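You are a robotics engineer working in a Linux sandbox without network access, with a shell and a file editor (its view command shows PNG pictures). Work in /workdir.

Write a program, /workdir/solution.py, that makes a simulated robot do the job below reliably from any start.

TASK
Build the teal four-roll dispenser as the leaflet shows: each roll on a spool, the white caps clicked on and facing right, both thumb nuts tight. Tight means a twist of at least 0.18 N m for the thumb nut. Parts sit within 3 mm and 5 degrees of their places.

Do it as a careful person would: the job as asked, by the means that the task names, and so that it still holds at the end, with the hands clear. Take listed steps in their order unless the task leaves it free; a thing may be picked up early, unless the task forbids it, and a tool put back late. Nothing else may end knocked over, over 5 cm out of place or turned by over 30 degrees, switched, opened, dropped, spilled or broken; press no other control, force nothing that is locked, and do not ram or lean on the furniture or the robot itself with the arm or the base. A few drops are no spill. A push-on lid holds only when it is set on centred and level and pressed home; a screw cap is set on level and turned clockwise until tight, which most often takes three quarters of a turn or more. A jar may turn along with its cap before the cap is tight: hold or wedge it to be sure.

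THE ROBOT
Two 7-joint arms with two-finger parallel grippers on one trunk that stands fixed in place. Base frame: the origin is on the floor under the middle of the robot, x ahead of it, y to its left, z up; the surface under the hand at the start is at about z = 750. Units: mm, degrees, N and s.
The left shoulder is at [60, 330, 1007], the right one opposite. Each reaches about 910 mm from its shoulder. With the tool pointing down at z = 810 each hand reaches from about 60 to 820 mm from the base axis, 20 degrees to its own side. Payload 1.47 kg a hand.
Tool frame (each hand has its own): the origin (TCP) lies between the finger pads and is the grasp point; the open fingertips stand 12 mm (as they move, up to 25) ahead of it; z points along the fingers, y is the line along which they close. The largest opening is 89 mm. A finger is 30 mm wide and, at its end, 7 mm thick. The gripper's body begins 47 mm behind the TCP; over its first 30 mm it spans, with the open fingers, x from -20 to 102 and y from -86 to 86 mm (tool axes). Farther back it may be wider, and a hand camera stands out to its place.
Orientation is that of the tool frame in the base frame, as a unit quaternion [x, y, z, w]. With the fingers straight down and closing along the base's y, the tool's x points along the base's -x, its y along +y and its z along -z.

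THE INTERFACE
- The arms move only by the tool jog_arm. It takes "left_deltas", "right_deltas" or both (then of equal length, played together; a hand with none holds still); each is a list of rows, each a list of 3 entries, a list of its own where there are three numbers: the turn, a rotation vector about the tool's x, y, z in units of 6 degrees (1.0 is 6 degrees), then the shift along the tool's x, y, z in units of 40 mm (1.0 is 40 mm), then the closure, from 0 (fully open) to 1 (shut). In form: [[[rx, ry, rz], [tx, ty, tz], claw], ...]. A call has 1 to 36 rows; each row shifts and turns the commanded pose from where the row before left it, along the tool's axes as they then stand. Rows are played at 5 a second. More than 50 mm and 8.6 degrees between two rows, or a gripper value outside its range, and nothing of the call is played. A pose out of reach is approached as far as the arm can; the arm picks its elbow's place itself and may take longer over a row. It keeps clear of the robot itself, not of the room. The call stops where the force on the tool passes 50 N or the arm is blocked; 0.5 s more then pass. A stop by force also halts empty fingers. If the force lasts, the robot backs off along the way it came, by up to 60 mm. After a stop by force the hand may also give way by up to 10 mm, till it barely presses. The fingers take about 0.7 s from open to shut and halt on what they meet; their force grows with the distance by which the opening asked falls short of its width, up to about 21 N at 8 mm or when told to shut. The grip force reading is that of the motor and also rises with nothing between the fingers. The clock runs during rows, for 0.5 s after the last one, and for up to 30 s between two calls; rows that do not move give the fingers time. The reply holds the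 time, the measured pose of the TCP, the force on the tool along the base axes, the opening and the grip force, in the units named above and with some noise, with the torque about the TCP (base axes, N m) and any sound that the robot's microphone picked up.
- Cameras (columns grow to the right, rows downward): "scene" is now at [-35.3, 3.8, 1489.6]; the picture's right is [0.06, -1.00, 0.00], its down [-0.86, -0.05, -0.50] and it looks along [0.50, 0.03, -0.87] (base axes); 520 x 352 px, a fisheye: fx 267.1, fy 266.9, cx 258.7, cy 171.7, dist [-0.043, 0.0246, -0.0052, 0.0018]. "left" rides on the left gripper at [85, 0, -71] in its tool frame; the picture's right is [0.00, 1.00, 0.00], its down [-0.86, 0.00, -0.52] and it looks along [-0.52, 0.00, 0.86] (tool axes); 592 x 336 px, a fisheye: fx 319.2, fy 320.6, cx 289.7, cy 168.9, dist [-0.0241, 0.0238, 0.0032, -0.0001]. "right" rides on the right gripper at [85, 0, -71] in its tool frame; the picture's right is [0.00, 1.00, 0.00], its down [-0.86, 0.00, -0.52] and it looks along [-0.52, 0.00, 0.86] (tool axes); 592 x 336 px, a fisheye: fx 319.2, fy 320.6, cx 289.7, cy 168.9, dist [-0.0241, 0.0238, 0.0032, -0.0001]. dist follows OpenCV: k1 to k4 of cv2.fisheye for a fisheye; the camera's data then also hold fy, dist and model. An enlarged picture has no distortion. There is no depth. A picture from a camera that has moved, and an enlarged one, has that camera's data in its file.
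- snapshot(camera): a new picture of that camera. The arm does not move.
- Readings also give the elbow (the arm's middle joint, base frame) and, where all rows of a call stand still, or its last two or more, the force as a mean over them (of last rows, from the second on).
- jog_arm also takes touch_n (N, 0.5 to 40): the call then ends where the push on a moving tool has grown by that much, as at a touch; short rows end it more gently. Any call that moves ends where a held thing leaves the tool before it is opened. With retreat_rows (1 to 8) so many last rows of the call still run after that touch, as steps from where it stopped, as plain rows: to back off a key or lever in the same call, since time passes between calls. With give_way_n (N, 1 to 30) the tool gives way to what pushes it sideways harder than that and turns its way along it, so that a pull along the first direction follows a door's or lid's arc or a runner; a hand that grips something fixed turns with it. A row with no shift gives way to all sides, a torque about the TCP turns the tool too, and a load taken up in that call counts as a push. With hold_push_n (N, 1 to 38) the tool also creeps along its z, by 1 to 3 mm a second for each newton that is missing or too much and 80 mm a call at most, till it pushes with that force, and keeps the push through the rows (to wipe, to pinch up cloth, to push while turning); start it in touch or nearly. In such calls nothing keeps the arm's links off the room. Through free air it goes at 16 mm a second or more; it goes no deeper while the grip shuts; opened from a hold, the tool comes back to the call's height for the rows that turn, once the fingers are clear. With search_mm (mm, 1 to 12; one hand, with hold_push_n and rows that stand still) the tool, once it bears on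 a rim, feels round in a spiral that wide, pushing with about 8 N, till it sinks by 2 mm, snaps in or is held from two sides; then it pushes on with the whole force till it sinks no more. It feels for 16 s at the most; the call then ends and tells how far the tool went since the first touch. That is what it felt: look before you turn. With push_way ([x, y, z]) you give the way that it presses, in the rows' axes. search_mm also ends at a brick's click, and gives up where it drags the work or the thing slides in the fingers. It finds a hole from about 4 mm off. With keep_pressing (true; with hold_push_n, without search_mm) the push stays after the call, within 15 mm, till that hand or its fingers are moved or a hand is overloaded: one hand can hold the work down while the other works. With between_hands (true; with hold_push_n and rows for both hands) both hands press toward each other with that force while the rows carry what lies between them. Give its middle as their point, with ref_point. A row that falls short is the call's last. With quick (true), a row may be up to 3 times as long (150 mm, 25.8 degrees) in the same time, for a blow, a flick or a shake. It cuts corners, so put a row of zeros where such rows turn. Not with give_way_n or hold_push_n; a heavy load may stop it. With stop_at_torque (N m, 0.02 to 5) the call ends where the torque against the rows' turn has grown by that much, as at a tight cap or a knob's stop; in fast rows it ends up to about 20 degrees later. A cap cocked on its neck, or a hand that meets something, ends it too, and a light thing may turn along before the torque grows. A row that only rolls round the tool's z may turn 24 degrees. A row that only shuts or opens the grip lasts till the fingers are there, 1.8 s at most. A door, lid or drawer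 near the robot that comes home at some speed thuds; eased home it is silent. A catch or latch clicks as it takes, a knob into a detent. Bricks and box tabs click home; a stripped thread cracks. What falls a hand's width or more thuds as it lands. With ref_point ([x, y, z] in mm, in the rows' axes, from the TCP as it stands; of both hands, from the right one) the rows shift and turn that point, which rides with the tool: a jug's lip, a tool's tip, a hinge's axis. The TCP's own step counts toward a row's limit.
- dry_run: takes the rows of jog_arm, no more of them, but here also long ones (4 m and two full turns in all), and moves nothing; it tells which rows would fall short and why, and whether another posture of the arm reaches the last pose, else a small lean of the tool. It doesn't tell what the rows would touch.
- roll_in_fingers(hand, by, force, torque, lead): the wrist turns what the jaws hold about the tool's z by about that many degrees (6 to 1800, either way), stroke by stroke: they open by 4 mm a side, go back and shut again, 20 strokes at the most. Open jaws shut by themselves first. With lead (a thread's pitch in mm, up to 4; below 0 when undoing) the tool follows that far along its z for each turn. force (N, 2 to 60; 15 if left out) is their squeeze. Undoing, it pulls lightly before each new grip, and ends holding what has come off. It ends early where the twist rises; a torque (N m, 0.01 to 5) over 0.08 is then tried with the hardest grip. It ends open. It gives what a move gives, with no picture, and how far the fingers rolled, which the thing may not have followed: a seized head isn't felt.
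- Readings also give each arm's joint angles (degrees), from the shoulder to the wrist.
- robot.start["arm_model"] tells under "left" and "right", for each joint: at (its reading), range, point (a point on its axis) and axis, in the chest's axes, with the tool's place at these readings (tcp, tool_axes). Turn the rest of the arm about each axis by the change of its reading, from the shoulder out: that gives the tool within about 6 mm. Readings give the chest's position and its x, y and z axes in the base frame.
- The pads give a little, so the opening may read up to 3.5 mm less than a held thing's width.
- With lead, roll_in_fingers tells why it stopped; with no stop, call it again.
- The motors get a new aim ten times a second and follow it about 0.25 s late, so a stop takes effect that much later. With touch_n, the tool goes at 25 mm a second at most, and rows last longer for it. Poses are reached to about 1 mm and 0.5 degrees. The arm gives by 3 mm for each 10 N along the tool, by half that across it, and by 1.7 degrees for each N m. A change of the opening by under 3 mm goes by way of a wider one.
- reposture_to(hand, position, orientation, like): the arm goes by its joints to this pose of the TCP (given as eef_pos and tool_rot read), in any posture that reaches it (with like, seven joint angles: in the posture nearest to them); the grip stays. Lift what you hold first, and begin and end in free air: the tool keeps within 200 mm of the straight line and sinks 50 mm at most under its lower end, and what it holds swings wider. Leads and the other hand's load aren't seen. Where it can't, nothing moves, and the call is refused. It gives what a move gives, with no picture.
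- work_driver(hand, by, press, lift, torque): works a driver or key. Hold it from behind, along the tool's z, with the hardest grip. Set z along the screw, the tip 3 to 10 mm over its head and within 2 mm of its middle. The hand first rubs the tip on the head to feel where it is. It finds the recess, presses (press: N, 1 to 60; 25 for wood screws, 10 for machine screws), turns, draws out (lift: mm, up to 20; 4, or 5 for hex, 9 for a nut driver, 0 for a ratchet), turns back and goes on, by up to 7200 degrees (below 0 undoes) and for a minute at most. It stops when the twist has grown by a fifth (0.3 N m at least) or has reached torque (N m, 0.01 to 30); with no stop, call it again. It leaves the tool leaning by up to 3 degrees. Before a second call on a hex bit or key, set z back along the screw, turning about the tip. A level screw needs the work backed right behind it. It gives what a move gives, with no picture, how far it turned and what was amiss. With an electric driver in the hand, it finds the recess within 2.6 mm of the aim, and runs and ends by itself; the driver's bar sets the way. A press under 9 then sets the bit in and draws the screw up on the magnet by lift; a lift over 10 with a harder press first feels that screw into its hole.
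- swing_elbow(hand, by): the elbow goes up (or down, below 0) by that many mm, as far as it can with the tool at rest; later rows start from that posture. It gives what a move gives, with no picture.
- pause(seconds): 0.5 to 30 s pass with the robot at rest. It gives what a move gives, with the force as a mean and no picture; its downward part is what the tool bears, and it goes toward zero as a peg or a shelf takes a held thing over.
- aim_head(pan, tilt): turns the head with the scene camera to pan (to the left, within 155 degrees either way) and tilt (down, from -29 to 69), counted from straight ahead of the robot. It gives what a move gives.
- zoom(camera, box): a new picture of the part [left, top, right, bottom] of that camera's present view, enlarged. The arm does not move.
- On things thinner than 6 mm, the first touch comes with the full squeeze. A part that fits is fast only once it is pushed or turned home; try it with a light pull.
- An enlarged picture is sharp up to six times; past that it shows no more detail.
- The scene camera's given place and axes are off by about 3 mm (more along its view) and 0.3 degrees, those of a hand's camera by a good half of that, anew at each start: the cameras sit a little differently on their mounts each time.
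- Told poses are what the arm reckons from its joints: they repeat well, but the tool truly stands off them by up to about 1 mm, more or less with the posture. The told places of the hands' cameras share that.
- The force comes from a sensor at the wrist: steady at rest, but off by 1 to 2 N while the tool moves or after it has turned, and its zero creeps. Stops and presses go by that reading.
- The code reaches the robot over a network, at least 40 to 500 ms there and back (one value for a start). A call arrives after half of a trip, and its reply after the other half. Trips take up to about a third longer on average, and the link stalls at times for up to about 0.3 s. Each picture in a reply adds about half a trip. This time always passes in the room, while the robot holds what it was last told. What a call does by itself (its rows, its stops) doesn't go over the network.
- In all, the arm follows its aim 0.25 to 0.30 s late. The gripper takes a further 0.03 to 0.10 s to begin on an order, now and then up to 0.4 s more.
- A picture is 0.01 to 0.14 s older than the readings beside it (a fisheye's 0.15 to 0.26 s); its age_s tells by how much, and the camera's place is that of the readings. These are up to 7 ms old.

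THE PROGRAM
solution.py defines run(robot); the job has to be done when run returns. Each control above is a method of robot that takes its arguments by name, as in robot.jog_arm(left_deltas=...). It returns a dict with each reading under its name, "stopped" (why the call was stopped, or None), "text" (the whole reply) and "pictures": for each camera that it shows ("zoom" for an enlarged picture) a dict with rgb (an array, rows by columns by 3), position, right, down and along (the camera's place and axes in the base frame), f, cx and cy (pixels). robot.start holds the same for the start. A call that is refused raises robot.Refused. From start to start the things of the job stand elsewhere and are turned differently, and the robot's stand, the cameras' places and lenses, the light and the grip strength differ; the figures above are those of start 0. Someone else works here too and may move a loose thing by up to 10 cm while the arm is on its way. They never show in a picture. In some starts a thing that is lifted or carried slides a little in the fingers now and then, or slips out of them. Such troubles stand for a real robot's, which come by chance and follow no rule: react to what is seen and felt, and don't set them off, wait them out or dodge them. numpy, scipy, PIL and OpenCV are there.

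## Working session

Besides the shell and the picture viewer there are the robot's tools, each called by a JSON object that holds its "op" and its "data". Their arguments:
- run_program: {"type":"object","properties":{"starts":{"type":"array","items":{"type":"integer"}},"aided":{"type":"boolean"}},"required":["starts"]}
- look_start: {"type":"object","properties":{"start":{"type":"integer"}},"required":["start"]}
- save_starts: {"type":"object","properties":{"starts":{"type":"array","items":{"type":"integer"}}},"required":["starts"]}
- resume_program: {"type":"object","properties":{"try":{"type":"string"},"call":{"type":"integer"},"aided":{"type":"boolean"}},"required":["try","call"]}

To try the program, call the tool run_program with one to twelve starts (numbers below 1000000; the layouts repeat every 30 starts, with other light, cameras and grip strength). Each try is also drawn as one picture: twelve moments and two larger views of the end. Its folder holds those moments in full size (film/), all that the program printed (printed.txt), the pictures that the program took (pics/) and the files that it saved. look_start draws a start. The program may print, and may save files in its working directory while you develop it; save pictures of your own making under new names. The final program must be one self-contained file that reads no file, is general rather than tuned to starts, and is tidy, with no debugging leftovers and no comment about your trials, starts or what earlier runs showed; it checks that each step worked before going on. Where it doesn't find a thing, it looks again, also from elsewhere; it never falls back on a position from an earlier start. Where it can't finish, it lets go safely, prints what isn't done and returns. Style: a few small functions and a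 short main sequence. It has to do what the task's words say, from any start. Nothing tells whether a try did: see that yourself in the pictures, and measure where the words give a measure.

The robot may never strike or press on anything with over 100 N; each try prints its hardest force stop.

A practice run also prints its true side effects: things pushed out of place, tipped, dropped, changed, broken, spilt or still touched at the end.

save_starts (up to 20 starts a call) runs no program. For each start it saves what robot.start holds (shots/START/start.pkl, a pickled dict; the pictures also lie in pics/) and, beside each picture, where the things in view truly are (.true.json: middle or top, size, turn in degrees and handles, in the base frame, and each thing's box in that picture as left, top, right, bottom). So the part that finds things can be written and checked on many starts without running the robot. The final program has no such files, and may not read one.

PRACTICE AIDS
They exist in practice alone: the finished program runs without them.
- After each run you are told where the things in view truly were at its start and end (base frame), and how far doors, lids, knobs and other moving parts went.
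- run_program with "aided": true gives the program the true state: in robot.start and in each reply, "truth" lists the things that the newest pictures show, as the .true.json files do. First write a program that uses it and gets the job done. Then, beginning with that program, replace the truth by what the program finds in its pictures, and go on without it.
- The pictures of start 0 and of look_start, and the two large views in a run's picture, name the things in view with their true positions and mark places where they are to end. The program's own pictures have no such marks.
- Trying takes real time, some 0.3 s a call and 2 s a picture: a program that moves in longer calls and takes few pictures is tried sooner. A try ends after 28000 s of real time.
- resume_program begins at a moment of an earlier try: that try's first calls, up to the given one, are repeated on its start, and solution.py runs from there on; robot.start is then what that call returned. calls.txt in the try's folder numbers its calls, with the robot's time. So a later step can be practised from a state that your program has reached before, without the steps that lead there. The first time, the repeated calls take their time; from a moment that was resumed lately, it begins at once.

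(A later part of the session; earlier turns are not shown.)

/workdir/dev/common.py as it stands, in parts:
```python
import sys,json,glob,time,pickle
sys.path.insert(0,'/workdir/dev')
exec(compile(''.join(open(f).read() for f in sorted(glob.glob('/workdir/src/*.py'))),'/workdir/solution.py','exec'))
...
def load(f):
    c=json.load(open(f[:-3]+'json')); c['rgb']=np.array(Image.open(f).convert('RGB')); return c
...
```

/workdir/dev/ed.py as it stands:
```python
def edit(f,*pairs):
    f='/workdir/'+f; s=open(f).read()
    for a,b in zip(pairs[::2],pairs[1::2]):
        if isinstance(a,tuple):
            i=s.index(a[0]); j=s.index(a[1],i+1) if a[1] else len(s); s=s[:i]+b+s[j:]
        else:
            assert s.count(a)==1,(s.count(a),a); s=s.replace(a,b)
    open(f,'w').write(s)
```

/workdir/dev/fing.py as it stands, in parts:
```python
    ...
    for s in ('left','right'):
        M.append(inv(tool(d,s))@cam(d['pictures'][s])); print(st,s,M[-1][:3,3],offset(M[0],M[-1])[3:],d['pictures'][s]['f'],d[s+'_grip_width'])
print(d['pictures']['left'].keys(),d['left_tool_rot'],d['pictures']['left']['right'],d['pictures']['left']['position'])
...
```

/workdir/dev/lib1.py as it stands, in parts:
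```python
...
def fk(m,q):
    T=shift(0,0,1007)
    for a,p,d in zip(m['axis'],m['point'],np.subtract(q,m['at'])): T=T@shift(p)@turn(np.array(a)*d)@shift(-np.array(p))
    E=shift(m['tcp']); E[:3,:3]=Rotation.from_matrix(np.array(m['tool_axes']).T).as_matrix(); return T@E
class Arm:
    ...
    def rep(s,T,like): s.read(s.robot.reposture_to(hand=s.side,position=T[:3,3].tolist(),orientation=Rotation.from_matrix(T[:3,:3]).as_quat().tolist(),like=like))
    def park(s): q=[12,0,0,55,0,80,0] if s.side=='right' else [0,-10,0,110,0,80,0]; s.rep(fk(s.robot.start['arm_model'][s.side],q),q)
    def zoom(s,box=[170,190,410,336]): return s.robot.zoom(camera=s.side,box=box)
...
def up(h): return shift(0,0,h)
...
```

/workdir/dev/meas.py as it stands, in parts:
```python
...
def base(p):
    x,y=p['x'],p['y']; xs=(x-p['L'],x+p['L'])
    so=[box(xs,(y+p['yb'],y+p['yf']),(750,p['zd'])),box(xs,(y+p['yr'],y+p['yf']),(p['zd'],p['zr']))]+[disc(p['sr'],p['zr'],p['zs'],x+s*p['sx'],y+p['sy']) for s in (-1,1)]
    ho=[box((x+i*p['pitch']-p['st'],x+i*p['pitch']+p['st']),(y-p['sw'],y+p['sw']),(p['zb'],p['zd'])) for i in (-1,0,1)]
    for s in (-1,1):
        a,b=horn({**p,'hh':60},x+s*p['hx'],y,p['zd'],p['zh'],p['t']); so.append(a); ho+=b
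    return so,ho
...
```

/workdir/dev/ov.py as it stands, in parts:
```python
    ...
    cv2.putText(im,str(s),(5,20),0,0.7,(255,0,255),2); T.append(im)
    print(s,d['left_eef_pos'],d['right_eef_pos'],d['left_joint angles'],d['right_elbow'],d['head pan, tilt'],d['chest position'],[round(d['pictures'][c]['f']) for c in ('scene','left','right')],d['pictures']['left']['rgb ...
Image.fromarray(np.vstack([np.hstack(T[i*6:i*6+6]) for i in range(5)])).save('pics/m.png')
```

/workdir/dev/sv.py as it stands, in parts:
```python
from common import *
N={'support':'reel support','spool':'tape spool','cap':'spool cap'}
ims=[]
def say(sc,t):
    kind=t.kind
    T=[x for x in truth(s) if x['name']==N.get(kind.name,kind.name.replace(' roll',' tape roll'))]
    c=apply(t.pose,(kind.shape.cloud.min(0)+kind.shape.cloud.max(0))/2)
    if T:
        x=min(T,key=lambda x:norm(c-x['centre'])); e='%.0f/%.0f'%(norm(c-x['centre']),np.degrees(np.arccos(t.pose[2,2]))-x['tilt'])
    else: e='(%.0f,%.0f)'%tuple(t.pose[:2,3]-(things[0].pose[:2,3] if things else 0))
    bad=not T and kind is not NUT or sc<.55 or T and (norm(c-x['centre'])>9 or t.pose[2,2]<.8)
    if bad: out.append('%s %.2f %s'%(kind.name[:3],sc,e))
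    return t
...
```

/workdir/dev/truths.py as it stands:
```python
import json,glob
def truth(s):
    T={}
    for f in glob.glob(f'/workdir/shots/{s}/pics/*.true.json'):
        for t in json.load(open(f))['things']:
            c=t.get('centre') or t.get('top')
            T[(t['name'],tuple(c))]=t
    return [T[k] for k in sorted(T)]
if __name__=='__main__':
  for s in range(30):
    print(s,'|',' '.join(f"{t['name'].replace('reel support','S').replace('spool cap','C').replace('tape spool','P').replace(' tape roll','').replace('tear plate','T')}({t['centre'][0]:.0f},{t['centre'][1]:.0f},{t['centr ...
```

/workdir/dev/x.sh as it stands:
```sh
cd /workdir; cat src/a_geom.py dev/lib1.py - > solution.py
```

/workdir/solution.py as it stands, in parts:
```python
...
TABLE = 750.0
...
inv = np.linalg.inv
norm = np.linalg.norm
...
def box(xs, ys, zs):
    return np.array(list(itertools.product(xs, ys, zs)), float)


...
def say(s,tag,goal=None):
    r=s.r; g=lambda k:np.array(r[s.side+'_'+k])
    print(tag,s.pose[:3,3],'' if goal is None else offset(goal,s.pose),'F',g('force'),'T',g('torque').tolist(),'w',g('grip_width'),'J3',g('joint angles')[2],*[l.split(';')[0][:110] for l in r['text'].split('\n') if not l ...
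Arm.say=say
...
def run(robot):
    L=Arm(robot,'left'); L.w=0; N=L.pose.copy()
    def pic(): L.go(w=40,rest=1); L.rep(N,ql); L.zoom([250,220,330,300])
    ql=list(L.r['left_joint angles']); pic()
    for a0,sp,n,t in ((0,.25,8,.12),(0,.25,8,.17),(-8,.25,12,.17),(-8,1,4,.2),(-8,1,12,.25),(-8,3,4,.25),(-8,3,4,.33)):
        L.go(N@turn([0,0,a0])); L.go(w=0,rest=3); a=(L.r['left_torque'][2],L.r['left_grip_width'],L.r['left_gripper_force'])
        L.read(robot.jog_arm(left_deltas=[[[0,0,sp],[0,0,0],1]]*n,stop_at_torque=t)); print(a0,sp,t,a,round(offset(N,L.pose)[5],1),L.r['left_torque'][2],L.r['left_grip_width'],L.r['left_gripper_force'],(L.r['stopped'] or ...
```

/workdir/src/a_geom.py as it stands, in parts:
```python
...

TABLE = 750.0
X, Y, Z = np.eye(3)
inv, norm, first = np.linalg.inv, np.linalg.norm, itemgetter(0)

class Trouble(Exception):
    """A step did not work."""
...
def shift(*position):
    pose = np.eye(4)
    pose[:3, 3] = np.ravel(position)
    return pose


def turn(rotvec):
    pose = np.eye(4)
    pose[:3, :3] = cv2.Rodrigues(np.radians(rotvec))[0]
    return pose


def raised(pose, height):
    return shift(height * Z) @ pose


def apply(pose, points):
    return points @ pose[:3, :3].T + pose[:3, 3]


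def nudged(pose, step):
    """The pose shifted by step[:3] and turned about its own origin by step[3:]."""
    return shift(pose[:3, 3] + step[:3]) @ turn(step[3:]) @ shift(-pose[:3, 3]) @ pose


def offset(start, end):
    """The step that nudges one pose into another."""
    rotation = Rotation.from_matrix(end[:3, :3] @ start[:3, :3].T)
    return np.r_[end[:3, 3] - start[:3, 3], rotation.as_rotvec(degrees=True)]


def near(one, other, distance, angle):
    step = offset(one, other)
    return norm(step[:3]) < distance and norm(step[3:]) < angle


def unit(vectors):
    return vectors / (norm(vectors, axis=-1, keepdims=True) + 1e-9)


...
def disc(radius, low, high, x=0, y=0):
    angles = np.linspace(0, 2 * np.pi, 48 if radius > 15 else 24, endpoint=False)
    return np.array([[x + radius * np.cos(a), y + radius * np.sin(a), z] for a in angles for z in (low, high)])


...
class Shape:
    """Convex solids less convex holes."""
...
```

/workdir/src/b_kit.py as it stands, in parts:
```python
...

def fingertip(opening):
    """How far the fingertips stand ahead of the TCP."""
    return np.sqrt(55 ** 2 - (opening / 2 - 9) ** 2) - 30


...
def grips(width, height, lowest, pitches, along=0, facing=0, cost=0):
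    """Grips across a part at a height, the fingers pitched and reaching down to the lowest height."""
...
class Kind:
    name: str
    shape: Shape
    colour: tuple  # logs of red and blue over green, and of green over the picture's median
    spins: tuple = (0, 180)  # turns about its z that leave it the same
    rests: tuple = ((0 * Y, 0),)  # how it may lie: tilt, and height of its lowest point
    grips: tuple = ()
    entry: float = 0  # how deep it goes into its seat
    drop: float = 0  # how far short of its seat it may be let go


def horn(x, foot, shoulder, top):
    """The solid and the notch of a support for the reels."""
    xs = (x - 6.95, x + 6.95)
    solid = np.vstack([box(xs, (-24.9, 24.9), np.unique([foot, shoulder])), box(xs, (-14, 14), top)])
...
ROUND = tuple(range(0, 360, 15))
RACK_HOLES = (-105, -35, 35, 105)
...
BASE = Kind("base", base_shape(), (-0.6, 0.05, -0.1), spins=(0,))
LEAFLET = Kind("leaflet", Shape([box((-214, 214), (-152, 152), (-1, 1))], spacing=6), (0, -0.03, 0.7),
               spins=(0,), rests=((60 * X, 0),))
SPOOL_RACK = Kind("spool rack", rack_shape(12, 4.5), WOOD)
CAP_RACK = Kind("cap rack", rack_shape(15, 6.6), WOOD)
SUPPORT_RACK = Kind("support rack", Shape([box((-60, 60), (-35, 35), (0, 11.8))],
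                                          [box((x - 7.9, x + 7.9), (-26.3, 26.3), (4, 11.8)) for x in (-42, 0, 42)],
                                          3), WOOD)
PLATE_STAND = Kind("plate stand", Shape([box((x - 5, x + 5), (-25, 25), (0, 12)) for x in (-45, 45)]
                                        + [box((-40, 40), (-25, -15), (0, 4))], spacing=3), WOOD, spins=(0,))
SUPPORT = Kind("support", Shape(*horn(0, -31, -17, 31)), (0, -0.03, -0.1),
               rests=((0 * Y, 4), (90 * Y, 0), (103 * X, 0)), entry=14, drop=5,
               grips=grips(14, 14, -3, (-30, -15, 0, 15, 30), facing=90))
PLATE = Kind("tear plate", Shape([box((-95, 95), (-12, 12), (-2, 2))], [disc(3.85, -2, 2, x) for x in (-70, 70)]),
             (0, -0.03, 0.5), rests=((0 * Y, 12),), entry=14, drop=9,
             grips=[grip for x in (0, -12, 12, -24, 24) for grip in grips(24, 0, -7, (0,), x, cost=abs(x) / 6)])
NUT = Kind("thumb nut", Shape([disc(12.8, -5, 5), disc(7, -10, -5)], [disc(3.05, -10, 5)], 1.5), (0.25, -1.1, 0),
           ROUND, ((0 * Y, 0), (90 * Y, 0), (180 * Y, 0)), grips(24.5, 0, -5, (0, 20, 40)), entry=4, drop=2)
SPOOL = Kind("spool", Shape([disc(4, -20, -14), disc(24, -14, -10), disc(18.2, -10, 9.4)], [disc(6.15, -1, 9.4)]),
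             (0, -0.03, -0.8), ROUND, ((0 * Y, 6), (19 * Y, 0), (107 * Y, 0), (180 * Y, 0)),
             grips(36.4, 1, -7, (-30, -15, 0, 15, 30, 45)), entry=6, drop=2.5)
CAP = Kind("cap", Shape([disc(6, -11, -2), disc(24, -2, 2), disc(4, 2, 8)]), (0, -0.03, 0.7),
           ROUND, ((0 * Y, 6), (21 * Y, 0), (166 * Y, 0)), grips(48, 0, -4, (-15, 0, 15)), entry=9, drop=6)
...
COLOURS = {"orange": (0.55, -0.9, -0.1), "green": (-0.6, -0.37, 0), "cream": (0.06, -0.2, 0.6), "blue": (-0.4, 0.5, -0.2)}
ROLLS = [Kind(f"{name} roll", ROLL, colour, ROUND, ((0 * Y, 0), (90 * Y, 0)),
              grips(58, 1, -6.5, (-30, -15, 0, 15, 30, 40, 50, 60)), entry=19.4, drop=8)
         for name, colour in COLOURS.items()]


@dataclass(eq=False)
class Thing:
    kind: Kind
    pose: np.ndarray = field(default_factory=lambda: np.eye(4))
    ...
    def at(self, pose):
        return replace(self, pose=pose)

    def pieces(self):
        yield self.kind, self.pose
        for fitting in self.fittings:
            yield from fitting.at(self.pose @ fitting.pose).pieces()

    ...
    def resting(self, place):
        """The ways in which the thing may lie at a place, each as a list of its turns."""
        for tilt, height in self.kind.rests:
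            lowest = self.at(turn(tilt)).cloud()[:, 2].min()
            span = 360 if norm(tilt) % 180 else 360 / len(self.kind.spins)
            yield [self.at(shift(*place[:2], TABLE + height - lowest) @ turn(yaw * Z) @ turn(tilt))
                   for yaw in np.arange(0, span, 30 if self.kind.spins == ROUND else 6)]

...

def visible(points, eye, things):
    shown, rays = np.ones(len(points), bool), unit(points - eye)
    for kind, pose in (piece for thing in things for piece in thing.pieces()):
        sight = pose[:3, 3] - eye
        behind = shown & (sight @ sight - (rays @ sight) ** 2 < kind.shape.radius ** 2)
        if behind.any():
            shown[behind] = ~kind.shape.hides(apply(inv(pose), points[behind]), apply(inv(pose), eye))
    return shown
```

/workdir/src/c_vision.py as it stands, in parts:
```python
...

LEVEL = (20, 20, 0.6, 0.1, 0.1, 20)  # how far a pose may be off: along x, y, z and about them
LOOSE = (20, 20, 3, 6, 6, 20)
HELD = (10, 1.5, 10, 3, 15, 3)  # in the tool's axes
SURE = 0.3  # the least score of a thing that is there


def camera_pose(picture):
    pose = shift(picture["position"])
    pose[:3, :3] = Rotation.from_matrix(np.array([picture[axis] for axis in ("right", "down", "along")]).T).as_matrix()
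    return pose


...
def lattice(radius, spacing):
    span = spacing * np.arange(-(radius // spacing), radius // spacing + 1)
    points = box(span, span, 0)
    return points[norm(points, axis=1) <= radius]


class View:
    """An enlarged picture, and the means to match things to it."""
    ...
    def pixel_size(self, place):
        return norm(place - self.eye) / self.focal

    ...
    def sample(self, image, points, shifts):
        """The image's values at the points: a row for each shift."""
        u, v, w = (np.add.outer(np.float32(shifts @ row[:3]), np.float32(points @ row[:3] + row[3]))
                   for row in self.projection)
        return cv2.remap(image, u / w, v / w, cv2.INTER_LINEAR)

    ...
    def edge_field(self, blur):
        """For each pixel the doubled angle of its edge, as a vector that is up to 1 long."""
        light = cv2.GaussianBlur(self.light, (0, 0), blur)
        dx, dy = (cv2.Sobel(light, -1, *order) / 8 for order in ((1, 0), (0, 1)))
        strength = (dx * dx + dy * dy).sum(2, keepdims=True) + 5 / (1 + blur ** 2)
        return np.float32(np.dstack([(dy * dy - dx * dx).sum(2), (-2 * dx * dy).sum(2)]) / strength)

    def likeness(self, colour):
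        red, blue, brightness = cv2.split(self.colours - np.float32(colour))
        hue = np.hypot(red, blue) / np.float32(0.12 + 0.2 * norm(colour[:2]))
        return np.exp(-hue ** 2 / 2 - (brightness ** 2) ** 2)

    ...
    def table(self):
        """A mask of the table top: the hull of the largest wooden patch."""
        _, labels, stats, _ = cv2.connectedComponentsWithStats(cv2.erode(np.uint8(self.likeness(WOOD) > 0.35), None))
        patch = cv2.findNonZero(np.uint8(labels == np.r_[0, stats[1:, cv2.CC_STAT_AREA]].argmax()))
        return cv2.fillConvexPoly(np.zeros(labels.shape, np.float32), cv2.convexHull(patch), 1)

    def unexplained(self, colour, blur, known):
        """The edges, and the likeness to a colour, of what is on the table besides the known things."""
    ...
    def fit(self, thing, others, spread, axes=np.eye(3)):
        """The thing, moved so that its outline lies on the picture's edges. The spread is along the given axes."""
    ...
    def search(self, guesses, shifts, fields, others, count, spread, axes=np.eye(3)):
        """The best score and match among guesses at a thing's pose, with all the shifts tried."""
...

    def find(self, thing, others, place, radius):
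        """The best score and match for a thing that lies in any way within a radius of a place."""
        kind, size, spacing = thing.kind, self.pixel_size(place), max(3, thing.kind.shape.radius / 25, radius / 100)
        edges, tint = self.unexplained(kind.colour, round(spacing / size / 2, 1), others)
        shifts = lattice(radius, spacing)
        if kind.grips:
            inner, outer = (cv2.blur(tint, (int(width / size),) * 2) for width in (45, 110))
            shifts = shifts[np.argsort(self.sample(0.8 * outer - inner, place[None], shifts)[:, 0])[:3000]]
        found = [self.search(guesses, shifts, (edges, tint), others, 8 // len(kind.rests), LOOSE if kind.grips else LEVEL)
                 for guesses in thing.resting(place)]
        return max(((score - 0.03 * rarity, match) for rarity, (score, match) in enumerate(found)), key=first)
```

```bash
cd /workdir && python - <<'EOF'
import sys; sys.path.insert(0,'dev')
from ed import edit
edit('src/c_vision.py',
("    def find(self, thing, others, place, radius):",None),
'''    def find(self, thing, others, place, radius):
        """The best score and match for a thing that lies in any way within a radius of a place."""
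        kind, size = thing.kind, self.pixel_size(place)
        spacing = max(2, kind.shape.radius / 30, radius / 100)
        edges, tint = self.unexplained(kind.colour, round(spacing / size / 2, 1), others)
        shifts = lattice(radius, spacing)
        if kind.grips:
            inner, outer = (cv2.blur(tint, (int(width / size),) * 2) for width in (45, 110))
            shifts = shifts[np.argsort(self.sample(0.8 * outer - inner, place[None], shifts)[:, 0])[:3000]]
        found = [self.search(guesses, shifts, (edges, tint), others, 6 // len(kind.rests), kind.spread)
                 for guesses in thing.resting(place)]
        best = max(((score - 0.03 * rarity, match) for rarity, (score, match) in enumerate(found)), key=first)
        return max(best, self.find(thing, others, best[1].place, 30), key=first) if radius > 30 else best

    def track(self, thing, others, spread, axes=np.eye(3), turns=(0,)):
        """The best score and match for a thing that may have slid a little square to the last of the axes."""
        fields = self.edge_field(round(0.8 / self.pixel_size(thing.place), 1)), self.likeness(thing.kind.colour)
        guesses = [thing.at(nudged(thing.pose, np.r_[0 * Z, angle * axes[:, 2]])) for angle in turns]
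        unmoved = self.fit(thing, others, spread, axes)
        return max((self.score(unmoved, others), unmoved),
                   self.search(guesses, lattice(15, 1.5) @ axes.T, fields, others, 2, spread, axes), key=first)


''',
('LEVEL = (20','SURE ='),'')
edit('src/b_kit.py',
'def fingertip(opening):','''LEVEL = (20, 20, 0.6, 0.1, 0.1, 20)  # how far a pose may be off: along x, y, z and about them
LOOSE = (20, 20, 3, 6, 6, 20)
HELD = (10, 10, 1.5, 3, 3, 15)  # with the fingers closing along z


def fingertip(opening):''',
'''    drop: float = 0  # how far short of its seat it may be let go
''','''    drop: float = 0  # how far short of its seat it may be let go

    @property
    def spread(self):
        return LOOSE if self.grips else LEVEL
''',
"30 if self.kind.spins == ROUND else 6","30 if self.kind.spins == ROUND else 4",
"         for name, colour in COLOURS.items()]\n","""         for name, colour in COLOURS.items()]
REELS = [replace(roll, name=roll.name.replace("roll", "reel"), grips=grips(58, -2, -10, (-45, -40)), entry=30, drop=4)
         for roll in ROLLS]
FINGER = Kind("finger", Shape([box((-15, 15), (0, 2), (-39, -1)), box((-16, 16), (2, 7.2), (-39, 0)),
                               box((-8, 8), (7.2, 14), (-39, -10))]), (0, 0, -1.2))
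""")
EOF
cat > src/d_arm.py <<'EOF'
# ---------------------------------------------------------------- the arms

WIDEST = 89
PARKED = {"left": (0, -10, 0, 110, 0, 80, 0), "right": (12, 0, 0, 55, 0, 80, 0)}  # joint angles out of the head's view
USUAL = {"left": (0, 20, 0, 80, 0, 70, 0), "right": (0, 20, -20, 80, 0, 70, 0)}  # the right elbow leans off the wall


def gripper_boxes(opening, held):
    """Low and high corners of boxes round a finger, its rib and linkage, body, wrist, camera and load."""
    side, tip = opening / 2, fingertip(opening)
    boxes = [[(-16, side, tip - 40), (16, side + 7.2, tip)], [(-8, side, tip - 45), (8, side + 14, tip - 10)],
             [(-18, 0, -80), (18, side + 32, tip - 42)], [(-18, 0, -80), (18, side + 52, tip - 57)],
             [(-28, 0, -77), (39, 54, -44)], [(-57, 0, -290), (57, 57, -77)], [(0, -16, -100), (108, 16, -64)]]
    return np.float32(boxes + ([[held.cloud().min(0), held.cloud().max(0)]] if held else []))


def corners(boxes):
    return np.vstack([box((low[0], high[0]), (-high[1], high[1]), (low[2], high[2])) for low, high in boxes])


def clearances(boxes, pose, cloud):
    """How far each box, or its mirror image, keeps from the points with the tool at a pose."""
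    points = np.float32(apply(inv(pose), cloud)).T.copy()
    points[1] = abs(points[1])
    return np.array([np.maximum(low - points, points - high).max(0).min() for low, high in boxes[..., None]])


def enlarged(robot, camera, pose, points):
    """A new picture of the part of a camera's view that holds the points."""
    lens = robot.start["pictures"][camera]
    rays, size = unit(apply(inv(pose), points)), np.array(lens["rgb"].shape[1::-1])
    spots = unit(rays[:, :2]) * np.arccos(rays[:, 2:]) * lens["f"] + (lens["cx"], lens["cy"])
    half = int(np.clip(np.ptp(spots, axis=0).max() / 2, 50, size.min() / 2))
    middle = ((spots.min(0) + spots.max(0)) / 2).clip(half, size - half).astype(int)
    return robot.zoom(camera=camera, box=np.r_[middle - half, middle + half].tolist())["pictures"]["zoom"]


class Arm:
    def __init__(self, robot, side):
        self.robot, self.side = robot, side
        self.model = {name: np.array(values) for name, values in robot.start["arm_model"][side].items()}
        self.chest = shift(robot.start["chest position"])
        self.read(robot.start)
        self.aim, self.opening = self.pose, WIDEST  # as last commanded
        self.held = None  # the thing in the fingers, posed in the tool's frame
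        self.mount = inv(self.pose) @ camera_pose(robot.start["pictures"][side])
        self.correction = np.eye(4)

    def read(self, reply):
        self.pose = shift(reply[f"{self.side}_eef_pos"])
        self.pose[:3, :3] = Rotation.from_quat(reply[f"{self.side}_tool_rot"]).as_matrix()
        self.joints, self.width = np.array(reply[f"{self.side}_joint angles"]), reply[f"{self.side}_grip_width"]
        return reply

    def forward(self, joints):
        """The tool's poses for rows of joint angles, and how they change with each angle."""
        poses, axes, pivots = np.tile(self.chest, (len(joints), 1, 1)), [], []
        for axis, point, angles in zip(self.model["axis"], self.model["point"], (joints - self.model["at"]).T):
            axes.append(poses[:, :3, :3] @ axis)
            pivots.append(poses[:, :3] @ np.r_[point, 1])
            poses[:, :3, :3] @= Rotation.from_rotvec(np.outer(angles, axis), degrees=True).as_matrix()
            poses[:, :3, 3] = pivots[-1] - poses[:, :3, :3] @ point
        poses = poses @ shift(self.model["tcp"])
        poses[:, :3, :3] @= self.model["tool_axes"].T
        return poses, np.dstack([np.radians(np.cross(axes, poses[:, :3, 3] - pivots)), axes]).transpose(1, 0, 2)

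    def solve(self, goals, likes=None):
        """Joint angles for tool poses, how far the tool has to lean to get there, and the poses with that lean."""
        if likes is None:
            way = goals[:, :3, 3] - 250 * goals[:, :3, 2] - self.model["point"][0]
            likes = USUAL[self.side] - np.outer(np.degrees(np.arctan2(way[:, 1], way[:, 0])), np.eye(7)[0])
        low, high = self.model["range"].T + [(8, 8, 8, 45, 8, 8, -999), (-8, -8, -8, -25, -8, -8, 999)]
        joints, weights = likes, np.repeat([1, 0.5], 3)
        bias = np.array([0, 0, 1e-3, 0, 5e-5, 0, 0])
        for _ in range(30):
            poses, slopes = self.forward(joints)
            lean = Rotation.from_matrix(goals[:, :3, :3] @ poses[:, :3, :3].swapaxes(1, 2)).as_rotvec(degrees=True)
            miss = np.c_[goals[:, :3, 3] - poses[:, :3, 3], lean]
            beyond = joints.clip(low, high) - joints
            stiffness = np.eye(7) * (0.005 + bias + 10 * (beyond != 0))[:, None]
            pull = np.einsum("njk,nk->nj", slopes, miss * weights ** 2) + bias * (likes - joints) + 10 * beyond
            step = np.linalg.solve(slopes * weights ** 2 @ slopes.swapaxes(1, 2) + stiffness, pull[..., None])[..., 0]
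            joints = joints + step / (abs(step).max(1, keepdims=True) / 30).clip(1)
        joints[:, 6] = (joints[:, 6] + 180) % 360 - 180
        poses[:, :3, 3], leans = goals[:, :3, 3], norm(miss, axis=1)
        return joints, leans, np.where(leans[:, None, None] < 0.5, goals, poses)

    def posture(self, goal, like=None):
        """Goes by the joints to a pose close by."""
        joints, _, poses = self.solve(goal[None], (self.joints if like is None else like)[None])
        self.aim = poses[0]
        reply = self.read(self.robot.reposture_to(
            hand=self.side, position=goal[:3, 3].tolist(), like=joints[0].tolist(),
            orientation=Rotation.from_matrix(self.aim[:3, :3]).as_quat().tolist()))
        if reply["stopped"]:
            self.aim = self.pose
            raise Trouble(reply["stopped"])

    def travel(self, goal, cloud, joints=None):
        """Goes to a pose at the lowest level at which hand and load clear the points."""
        joints = self.solve(goal[None])[0][0] if joints is None else joints
        legs = 1 + int(max(norm(offset(self.pose, goal)[:3]) / 130, abs(joints - self.joints)[:6].max() / 35))
        postures = np.linspace(self.joints, joints, 12 * legs + 1)
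        line = np.linspace(self.pose[:3, 3], goal[:3, 3], len(postures))
        poses, boxes = self.forward(postures)[0], gripper_boxes(self.width, self.held)
        for level in np.arange(line[:, 2].min(), TABLE + 400, 15):
            poses[:, :3, 3] = np.maximum(line, (-np.inf, -np.inf, level))
            if all(apply(pose, corners(boxes))[:, 2].min() > TABLE + 15 and clearances(boxes, pose, cloud).min() > 12
                   for pose in poses):
                break
        for pose, like in zip(poses[::12], postures[::12]):
            if not near(pose, self.pose, 5, 5) and not near(pose, goal, 5, 15):
                self.posture(pose, like)
        self.posture(goal, joints)

    def park(self, cloud):
        joints = np.array(PARKED[self.side], float)
        if norm(joints - self.joints) > 15:
            self.travel(self.forward(joints[None])[0][0], cloud, joints)

    def jog(self, goal, pace=15, rest=0, **options):
        """Goes straight to a pose, by the pace in each row, and rests for some rows."""
        step = offset(self.aim, goal)
        count = 1 + int(max(norm(step[:3]) / pace, norm(step[3:]) / 8))
        poses = [nudged(self.aim, share * step) for share in np.linspace(0, 1, min(count, 30) + 1)] + [goal] * rest
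        steps = [offset(np.eye(4), inv(before) @ after) for before, after in zip(poses, poses[1:])]
        rows = [[(step[3:] / 6).tolist(), (step[:3] / 40).tolist(), 1 - self.opening / WIDEST] for step in steps]
        reply = self.read(self.robot.jog_arm(**{f"{self.side}_deltas": rows}, **options))
        self.aim = self.pose if reply["stopped"] or "hold_push_n" in options else goal
        return reply

    def grip(self, opening):
        self.opening = min(opening, WIDEST)
        self.jog(self.aim, rest=1)

    def press(self, force, **options):
        return self.jog(self.aim, rest=7, hold_push_n=force, push_way=(-self.aim[2, :3]).tolist(), **options)

    def rise(self, height):
        """Goes straight up. Pressed fingertips coming free can end the move once."""
        goal = raised(self.aim, height)
        if self.jog(goal)["stopped"]:
            self.jog(goal)

    def fingers(self):
        finger = shift(0, self.width / 2, fingertip(self.width))
        return Thing(FINGER, self.pose @ finger, [Thing(FINGER, inv(finger) @ turn(180 * Z) @ finger)])

    def look(self, points):
        return View(enlarged(self.robot, self.side, self.pose @ self.mount, points), self.correction)

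    def calibrate(self):
        """Finds how the hand's camera really sits, from the sight of the fingers."""
        fingers = self.fingers()
        view = self.look(fingers.cloud())
        seen = view.fit(view.fit(fingers, (), (3, 3, 3, 0.02, 0.02, 0.02)), (), (3, 3, 3, 0.02, 0.02, 0.02))
        self.correction = inv(view.pose) @ fingers.pose @ inv(seen.pose) @ view.pose


EOF
cat > src/e_bench.py <<'EOF'
# ---------------------------------------------------------------- the workbench

def surroundings(place, radius):
    return place + disc(radius, 0, 0)


class Bench:
    """The arms, and what is known of the things on the table."""

    def __init__(self, robot):
        self.robot = robot
        self.arms = [Arm(robot, side) for side in ("left", "right")]
        self.things, self.missing = [], []
        self.base = self.rack = self.head = self.far_side = None
        self.correction = np.eye(4)

    def all(self, kind):
        return [thing for thing in self.things if thing.kind is kind]

    def besides(self, *things):
        return [thing for thing in self.things if thing not in things]

    def cloud(self, *without):
        return np.vstack([0 * Z] + [thing.cloud() for thing in self.besides(*without)])

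    def park(self):
        for arm in self.arms:
            arm.park(self.cloud())

    def overview(self, place, radius=330):
        self.park()
        return View(enlarged(self.robot, "scene", self.head, surroundings(place, radius)), self.correction)

    def find_base(self):
        """Turns the head till it sees the base, and sets the head's camera right by a hand's sight of it."""
        for pan in (-8, 30, -45):
            self.robot.aim_head(pan=pan, tilt=52)
            self.head = camera_pose(self.robot.snapshot(camera="scene")["pictures"]["scene"])
            ahead = apply(self.head, Z * (TABLE - self.head[2, 3]) / self.head[2, 2])
            view = self.overview(ahead, 450)
            score, rough = view.find(Thing(BASE), (), ahead, 400)
            if score > SURE:
                arm = self.arms[0]
                arm.travel(shift(rough.place + 300 * Z + 130 * Y) @ turn(90 * Z) @ turn(180 * X), rough.cloud())
                score, self.base = arm.look(rough.cloud()).find(rough, [arm.fingers()], rough.place, 30)
            if score > SURE:
                self.correction = inv(view.pose) @ self.base.pose @ inv(rough.pose) @ view.pose
                return self.things.append(self.base)
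        raise Trouble("the base is not to be seen")

    def add(self, matches):
        score, thing = max(matches, key=first)
        if score < SURE:
            raise Trouble(f"the {thing.kind.name} is not to be seen")
        self.things += [Thing(*piece) for piece in thing.pieces()]

    def rack_matches(self, view, kind, parts):
        """Matches for a rack near its parts, and under each pair of them."""
        places = [part.place for part in parts]
        yield view.find(Thing(kind), self.things, np.mean(places, axis=0), 100)
        for (a, b), hole in itertools.product(itertools.combinations(places, 2), RACK_HOLES[:3]):
            pose = shift(*a[:2], TABLE) @ turn(np.degrees(np.arctan2(*(b - a)[1::-1])) * Z) @ shift(-hole * X)
            rack = view.fit(Thing(kind, pose), self.things, LEVEL)
            yield view.score(rack, self.things), rack

    def take_stock(self):
        self.park()
        for arm in self.arms:
            arm.calibrate()
        self.find_base()
        place = self.base.place
        self.add([self.overview(place, 450).find(Thing(LEAFLET), self.things, place, 400)])
        view = self.overview(place)
        self.add([view.find(RACKED_SUPPORTS, self.things, place, 400)])
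        self.missing = [Thing(kind) for kind in (*ROLLS, PLATE, NUT, NUT, *[CAP] * 4, *[SPOOL] * 4)]
        self.seek(view, place, 420)
        for kind, part in ((SPOOL_RACK, SPOOL), (CAP_RACK, CAP), (PLATE_STAND, PLATE)):
            self.add(self.rack_matches(view, kind, self.all(part)))
        self.rack = self.all(SPOOL_RACK)[0]
        self.far_side = self.cloud(*self.all(LEAFLET))[:, 0].max()

    def seek(self, view, place, radius):
        for thing in list(self.missing):
            score, match = view.find(thing, self.things, place, radius)
            if score > SURE:
                thing.pose = match.pose
                self.missing.remove(thing)
                self.things.append(thing)

    def survey(self):
        """Checks that each part is where it was last seen, and seeks those that are not."""
        view = self.overview(self.base.place)
        for thing in [thing for thing in self.things if thing.kind.grips]:
            others = self.besides(thing)
            if view.score(view.fit(thing, others, (1, 1, 1, 1, 1, 1)), others) < SURE:
                self.things.remove(thing)
                self.missing.append(thing)
        self.seek(view, self.base.place, 420)

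    def update(self, thing, *matches):
        score, match = max(matches, key=first)
        if score < SURE:
            raise Trouble(f"the {thing.kind.name} is not where it was expected")
        thing.pose = match.pose


# ---------------------------------------------------------------- picking and placing

SLACK = 12  # how much wider than a part the fingers open


def spun(pose, kind):
    return pose @ np.array([turn(angle * Z) for angle in kind.spins])


def efforts(bench, arm, poses, opening, cloud, most_lean):
    """How awkward each tool pose is (infinite if it won't do), and the joint angles for it."""
    joints, leans, poses = arm.solve(poses)
    boxes = gripper_boxes(opening, None)
    costs = leans + norm((joints - USUAL[arm.side])[:, [2, 4]], axis=1) / 30
    costs[(leans > most_lean) | (abs(joints[:, 6]) > 160)] = np.inf
    for k in np.flatnonzero(np.isfinite(costs)):
        extremes, gaps = apply(poses[k], corners(boxes)), clearances(boxes, poses[k], cloud)
        free = gaps.min() > 1 and extremes[:, 2].min() > TABLE + 1 and extremes[:, 0].min() > TRUNK
        costs[k] += (20 / gaps).sum() + max(extremes[:, 0].max() - bench.far_side, 0) / 10 if free else np.inf
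    return costs, joints


def plan(bench, arms, parts, goal):
    """The cost, arm, part, tool pose and width of the grasp that brings one of the parts to the goal most easily."""
    options = [(np.inf, None, None, None, None)]
    for arm, part in itertools.product(arms, parts):
        cloud = bench.cloud(part)
        for grip in part.kind.grips:
            grasps = spun(part.pose, part.kind) @ grip.pose
            picking, start = efforts(bench, arm, grasps, grip.width + SLACK, cloud, 6)
            placing, end = efforts(bench, arm, spun(goal, part.kind) @ grip.pose, grip.width + SLACK, cloud, 0.5)
            moving = norm(start - arm.joints, axis=1) + norm(start - end[:, None], axis=2)
            costs = (picking + placing[:, None] + moving / 100).min(0) + grip.cost + 3 * (arm.side == "right")
            options.append((costs.min(), arm, part, grasps[costs.argmin()], grip.width))
    return min(options, key=first)


def pick(bench, parts, goal):
    """Lifts one of the parts in a grip that suits the goal. Returns the arm and the part."""
    arms, seen_from = bench.arms, np.eye(4)
    for _ in range(4):
        cost, arm, part, grasp, width = plan(bench, arms, parts, goal)
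        if cost == np.inf:
            raise Trouble("there is no way to grip it")
        if near(seen_from, grasp, 12, 35):
            break
        arms, parts, seen_from = [arm], [part], grasp
        arm.grip(width + SLACK)
        arm.travel(raised(grasp, 55), bench.cloud())
        view, others = arm.look(surroundings(part.place, part.kind.shape.radius + 25)), [*bench.besides(part), arm.fingers()]
        bench.update(part, view.track(part, others, LOOSE), view.find(part, others, part.place, 25))
    arm.posture(raised(grasp, 30))
    arm.jog(arm.solve(grasp[None], arm.joints[None])[2][0], pace=4, touch_n=8)
    if not near(arm.pose, grasp, 3, 8):
        raise Trouble("the fingers met something on their way down")
    arm.grip(0)
    if abs(arm.width - width) > 4:
        raise Trouble("the fingers did not close on it")
    arm.held = part.at(inv(arm.pose) @ part.pose)
    bench.things.remove(part)
    bench.missing.append(part)
    arm.rise(25)
    return arm, part


def line_up(bench, arm, host, seat):
    """Looks at the held part and its seat together. Returns the tool pose that seats it."""
    held, fingers = arm.held.at(arm.pose @ arm.held.pose), arm.fingers()
    view = arm.look(np.vstack([surroundings(place, held.kind.shape.radius + 15) for place in (held.place, apply(host.pose, seat[:3, 3]))]))
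    bench.update(held, view.track(held, [*bench.things, fingers], HELD, arm.pose[:3, [2, 0, 1]], range(-24, 25, 4)))
    bench.update(host, view.track(host, [*bench.besides(host), held, fingers], LEVEL))
    arm.held.pose = inv(arm.pose) @ held.pose
    return host.pose @ seat @ inv(arm.held.pose)


def insert(bench, arm, host, seat):
    """Carries the held part to its seat and lowers it in."""
    kind, seats = arm.held.kind, spun(seat, arm.held.kind)
    costs, joints = efforts(bench, arm, host.pose @ seats @ inv(arm.held.pose), arm.width + SLACK - 2, bench.cloud(), 1)
    if costs.min() == np.inf:
        raise Trouble("it sits badly in the fingers")
    seat = seats[(costs + norm(joints - arm.joints, axis=1) / 100).argmin()]
    hover = max(kind.entry + 12, 35)
    arm.travel(raised(host.pose @ seat @ inv(arm.held.pose), hover), bench.cloud())
    for _ in range(5):
        target = line_up(bench, arm, host, seat)
        if near(arm.pose, raised(target, hover), 5, 4):
            arm.posture(raised(target, kind.entry + 5))
            arm.jog(raised(target, -1), pace=1.5, touch_n=4)
            if arm.pose[2, 3] > target[2, 3] + kind.drop:
                arm.press(8, search_mm=3)
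            if arm.pose[2, 3] < target[2, 3] + kind.drop:
                return seat
            arm.rise(15)
        arm.posture(raised(target, hover))
    raise Trouble("it does not go in")


def release(arm):
    arm.grip(arm.width + SLACK - 2)
    arm.held = None


def inspect(bench, arm, part, host, seat):
    """Lifts the hand and checks that the part sits in its seat."""
    arm.rise(50)
    part.pose = host.pose @ seat
    bench.missing.remove(part)
    bench.things.append(part)
    view = arm.look(surroundings(part.place, part.kind.shape.radius + 25))
    for thing, spread in ((host, LEVEL), (part, LOOSE)):
        bench.update(thing, view.track(thing, [*bench.besides(thing), arm.fingers()], spread))
    if not near(part.pose, host.pose @ seat, 2, 4):
        raise Trouble("it does not sit right")


def mount(bench, parts, host, seat, fasten=None):
    arm, part = pick(bench, parts, host.pose @ seat)
    seat = insert(bench, arm, host, seat)
    release(arm)
    if fasten:
        fasten(bench, arm, host.pose @ seat)
    inspect(bench, arm, part, host, seat)
    return part


EOF
cat > src/f_job.py <<'EOF'
# ---------------------------------------------------------------- the job

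SLOTS = [shift(x, 0, 37) for x in (43, 0, -43)]
RAIL = shift(0, 100, 57)
STUDS = [shift(x, 100, 69) for x in (70, -70)]
BAYS = [shift(x, 0, 56.5) @ turn(-90 * Y) for x in (64.5, 21.5, -21.5, -64.5)]
SOCKETS = [shift(x, 0, 26) for x in RACK_HOLES]
ROLL_SEAT, CAP_SEAT = shift(-0.5 * Z), shift(11.4 * Z)


def tighten(bench, arm, seat):
    for _ in range(4):
        reply = arm.read(bench.robot.roll_in_fingers(hand=arm.side, by=1200, lead=1, torque=0.22))
        arm.aim = arm.pose
        if "rose to the torque" in reply["text"]:
            return
    raise Trouble("the nut does not get tight")


def click(bench, arm, seat):
    arm.rise(15)
    arm.grip(14)
    arm.press(20)


def install(bench, kind, seat, fasten=None):
    part = mount(bench, bench.all(kind), bench.base, seat, fasten)
    bench.things.remove(part)
    bench.base.fittings.append(part.at(inv(bench.base.pose) @ part.pose))


def rack_spool(bench, spool):
    gaps = [[norm(other.place - apply(bench.rack.pose, socket[:3, 3])) for other in (spool, *bench.all(SPOOL))] for socket in SOCKETS]
    if min(map(first, gaps)) > 6:
        free = [(gap[0], socket) for gap, socket in zip(gaps, SOCKETS) if min(gap) > 6]
        mount(bench, [spool], bench.rack, min(free, key=first)[1])


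def make_reel(bench, roll_kind, reel_kind, bay):
    for spool in bench.all(SPOOL):
        rack_spool(bench, spool)
    options = []
    for spool in bench.all(SPOOL):
        options.append((plan(bench, bench.arms, [Thing(reel_kind, spool.pose @ ROLL_SEAT)], bench.base.pose @ bay)[0], spool))
    spool = min(options, key=first)[1]
    roll = mount(bench, bench.all(roll_kind), spool, ROLL_SEAT)
    bench.survey()
    cap = mount(bench, bench.all(CAP), spool, CAP_SEAT, click)
    reel = Thing(reel_kind, spool.pose @ ROLL_SEAT, [Thing(SPOOL, inv(ROLL_SEAT)), Thing(CAP, inv(ROLL_SEAT) @ CAP_SEAT)])
    bench.things = bench.besides(spool, roll, cap) + [reel]


def let_go(bench):
    for arm in bench.arms:
        if arm.pose[2, 3] < TABLE + 150:
            release(arm)
            arm.rise(40)


def attempt(bench, step, *arguments):
    for _ in range(TRIES):
        try:
            bench.survey()
            return step(bench, *arguments)
        except (Trouble, bench.robot.Refused) as trouble:
            print(f"{arguments[0].name}: {trouble}")
            let_go(bench)
    raise Trouble("gave up")

TRIES = 2

def run(robot):
    bench = Bench(robot)
    steps = [(install, SUPPORT, slot) for slot in SLOTS] + [(install, PLATE, RAIL)] + [(install, NUT, stud, tighten) for stud in STUDS]
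    for roll, reel, bay in zip(ROLLS, REELS, BAYS):
        steps += [(make_reel, roll, reel, bay), (install, reel, bay)]
    bench.take_stock()
    for step in steps:
        attempt(bench, *step)
    bench.park()
EOF
python - <<'EOF'
import sys; sys.path.insert(0,'/workdir/dev')
from ed import edit
edit('src/b_kit.py','entry=4, drop=2)','entry=10, drop=7.5)','def visible(points, eye, things):','''RACKED_SUPPORTS = Thing(replace(SUPPORT, rests=((0 * Y, 0),)), fittings=[
    Thing(SUPPORT, shift(-42 * X)), Thing(SUPPORT, shift(42 * X)), Thing(SUPPORT_RACK, shift(-35 * Z))])


def visible(points, eye, things):''')
edit('src/e_bench.py','if thing.kind is kind]','if thing.kind.name == kind.name]')
EOF
python -c "import numpy,scipy,sys;print(numpy.__version__,scipy.__version__,sys.version)"
```

```text
2.3.5 1.16.1 3.13.15 (main, Aug  5 2026, 12:25:43) [GCC 15.3.0]
```

```bash
cd /workdir && python - <<'EOF'
import sys; sys.path.insert(0,'/workdir/dev')
from ed import edit
edit('src/a_geom.py','TABLE = 750.0\n','TABLE = 750.0\nTRUNK = 150  # the hands stay ahead of this x\n')
EOF
cat > dev/tail.py <<'EOF'

# ======== development log
import pickle, time, sys, traceback
np.set_printoptions(precision=1,suppress=True,linewidth=200)
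class D: truth=[]; n=0; z=-1; t=0; recs=[]; bench=None
class Proxy:
    def __init__(s,r): s.r=r; s.start=r.start; s.Refused=r.Refused
    def __getattr__(s,name):
        def call(**k):
            try: r=getattr(s.r,name)(**k)
            except s.Refused as e: D.n+=1; log('REFUSED',name,k,e); raise
            D.n+=1; D.t=r.get('time',D.t)
            if name=='zoom': D.z+=1; D.truth=r.get('truth') or []
            L=[l.split(';')[0][:100] for l in r['text'].split('\n') if not l.startswith(('left_','right_','time','chest','head','hardest','stops so','truth')) and 'joints allow' not in l and l.strip()]
            side=k.get('hand') or ('left' if 'left_deltas' in k else 'right')
            o={a:b for a,b in k.items() if a in('touch_n','hold_push_n','search_mm','by','torque','stop_at_torque','give_way_n')}
            if name=='reposture_to' and norm(np.subtract(r[side+'_eef_pos'],k['position']))>3: L.append('SHORT of %s'%np.array(k['position']))
            if name=='reposture_to' and abs(np.subtract(r[side+'_joint angles'],k['like'])).max()>20: L.append('POSTURE %s %s'%(r[side+'_joint angles'],np.array(k['like'])))
            if name not in('zoom','snapshot','aim_head') and (L or o): log('  ',name[:4],*['%s=%s'%x for x in o.items()],np.array(r[side+'_eef_pos']),'F',np.array(r[side+'_force']),'w',r[side+'_grip_width'],*[l.replace('stopped in row','row').replace(' (left hand)','').replace(' (right hand)','') for l in L])
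            return r
        return call
def log(*a): print('c%d z%d'%(D.n,D.z),*a)
def pack(t): return (t.kind.name,t.pose.copy(),[pack(f) for f in t.fittings])
def err(t):
    N={'support':'reel support','spool':'tape spool','cap':'spool cap'}; k=t.kind
    T=D.truth['things'] if isinstance(D.truth,dict) else D.truth
    T=[x for x in T if x['name']==N.get(k.name,k.name.replace(' reel',' roll').replace(' roll',' tape roll'))]
    if not T: return ''
    c=apply(t.pose,(k.shape.edges[:,0].min(0)+k.shape.edges[:,0].max(0))/2); x=min(T,key=lambda x:norm(c-x['centre']))
    return 'ERR %s t%s'%(c-x['centre'],x['tilt'])
def tilt(p): return np.degrees(np.arccos(np.clip(p[2,2],-1,1)))
def wrap(owner,name):
    def deco(f):
        old=globals()[name] if owner is None else getattr(owner,name)
        new=lambda *a,**k: f(old,*a,**k)
        globals().__setitem__(name,new) if owner is None else setattr(owner,name,new)
    return deco
@wrap(View,'__init__')
def _(old,s,p,c): old(s,p,c); s.z=D.z; s.corr=c
for nm in ('track','find'):
    @wrap(View,nm)
    def _(old,s,t,o,*a,nm=nm):
        r=old(s,t,o,*a); D.recs.append((s.z,s.corr,nm,pack(t),[pack(x) for x in o],a,r[0],pack(r[1]))); return r
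@wrap(Bench,'update')
def _(old,s,t,*m):
    b=max(m,key=first)[1]; log('  see',t.kind.name,'/'.join('%.2f'%x[0] for x in m),b.place,'t%.1f'%tilt(b.pose),'moved',offset(t.pose,b.pose)[:3],err(b)); return old(s,t,*m)
@wrap(Bench,'seek')
def _(old,s,*a):
    M=list(s.missing); old(s,*a)
    if M and len(M)<12: log('SEEK',*['%s %s t%.0f %s'%(t.kind.name,t.place,tilt(t.pose),'MISSING' if t in s.missing else err(t)) for t in M])
@wrap(Arm,'calibrate')
def _(old,s): old(s); log('cal',offset(np.eye(4),s.correction))
@wrap(None,'plan')
def _(old,b,*a,**k):
    r=old(b,*a,**k)
    log('  plan %.1f'%r[0],*([r[1].side,r[2].kind.name,r[3][:3,3],'z',r[3][:3,2],'cam',r[3][:3,0]] if r[0]<np.inf else [])); return r
@wrap(None,'line_up')
def _(old,b,arm,*a): r=old(b,arm,*a); log('  target',r[:3,3]); return r
@wrap(None,'attempt')
def _(old,b,step,*a):
    D.bench=b; log('STEP',step.__name__,a[0].name,'t=%.0f cpu=%.0f'%(D.t,time.process_time()))
    pickle.dump(dict(things=[pack(t) for t in b.things],missing=[pack(t) for t in b.missing],b={k:v for k,v in vars(b).items() if k in('head','far_side','correction')},arms=[x.correction for x in b.arms],step=D.step),open('state%d.pkl'%D.n,'wb')); D.step+=1
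    return old(b,step,*a)
D.step=0
@wrap(None,'run')
def _(old,robot):
    try: old(Proxy(robot))
    except Exception: traceback.print_exc(file=sys.stdout)
    pickle.dump(D.recs,open('recs.pkl','wb')); log('END t=%.0f cpu=%.0f'%(D.t,time.process_time()))
EOF
cat > dev/b.sh <<'EOF'
cd /workdir; cat src/*.py dev/tail.py > solution.py
EOF
sh dev/b.sh; cat > /tmp/a.py <<'EOF'
import sys; sys.path.insert(0,'/workdir/dev')
from common import *
class R: start=pickle.load(open('/workdir/shots/0/start.pkl','rb'))
a=Arm(R,'right'); G=np.array([shift(x,-122,811)@turn(90*Z)@turn(180*X) for x in (400,535,678,720,762)])
t=time.time(); j,l,p=a.solve(G); print(j,l,time.time()-t, offset(a.forward(a.joints[None])[0][0],a.pose))
EOF
python /tmp/a.py
```

```text
[[ 49.47   2.73 -17.91 143.16   1.49  34.25 -59.64]
 [ 39.87  22.35 -17.04 116.48   9.48  42.45 -72.98]
 [ 30.09  46.59 -16.59  76.77  14.04  58.64 -78.9 ]
 [ 26.47  57.02 -16.83  58.15  15.32  66.74 -79.06]
 [ 21.02  65.9  -11.65  41.98  11.36  68.73 -77.19]] [0.   0.01 0.01 0.01 4.17] 0.0690908432006836 [-0.41  0.25 -0.34  0.03  0.13 -0.  ]
```

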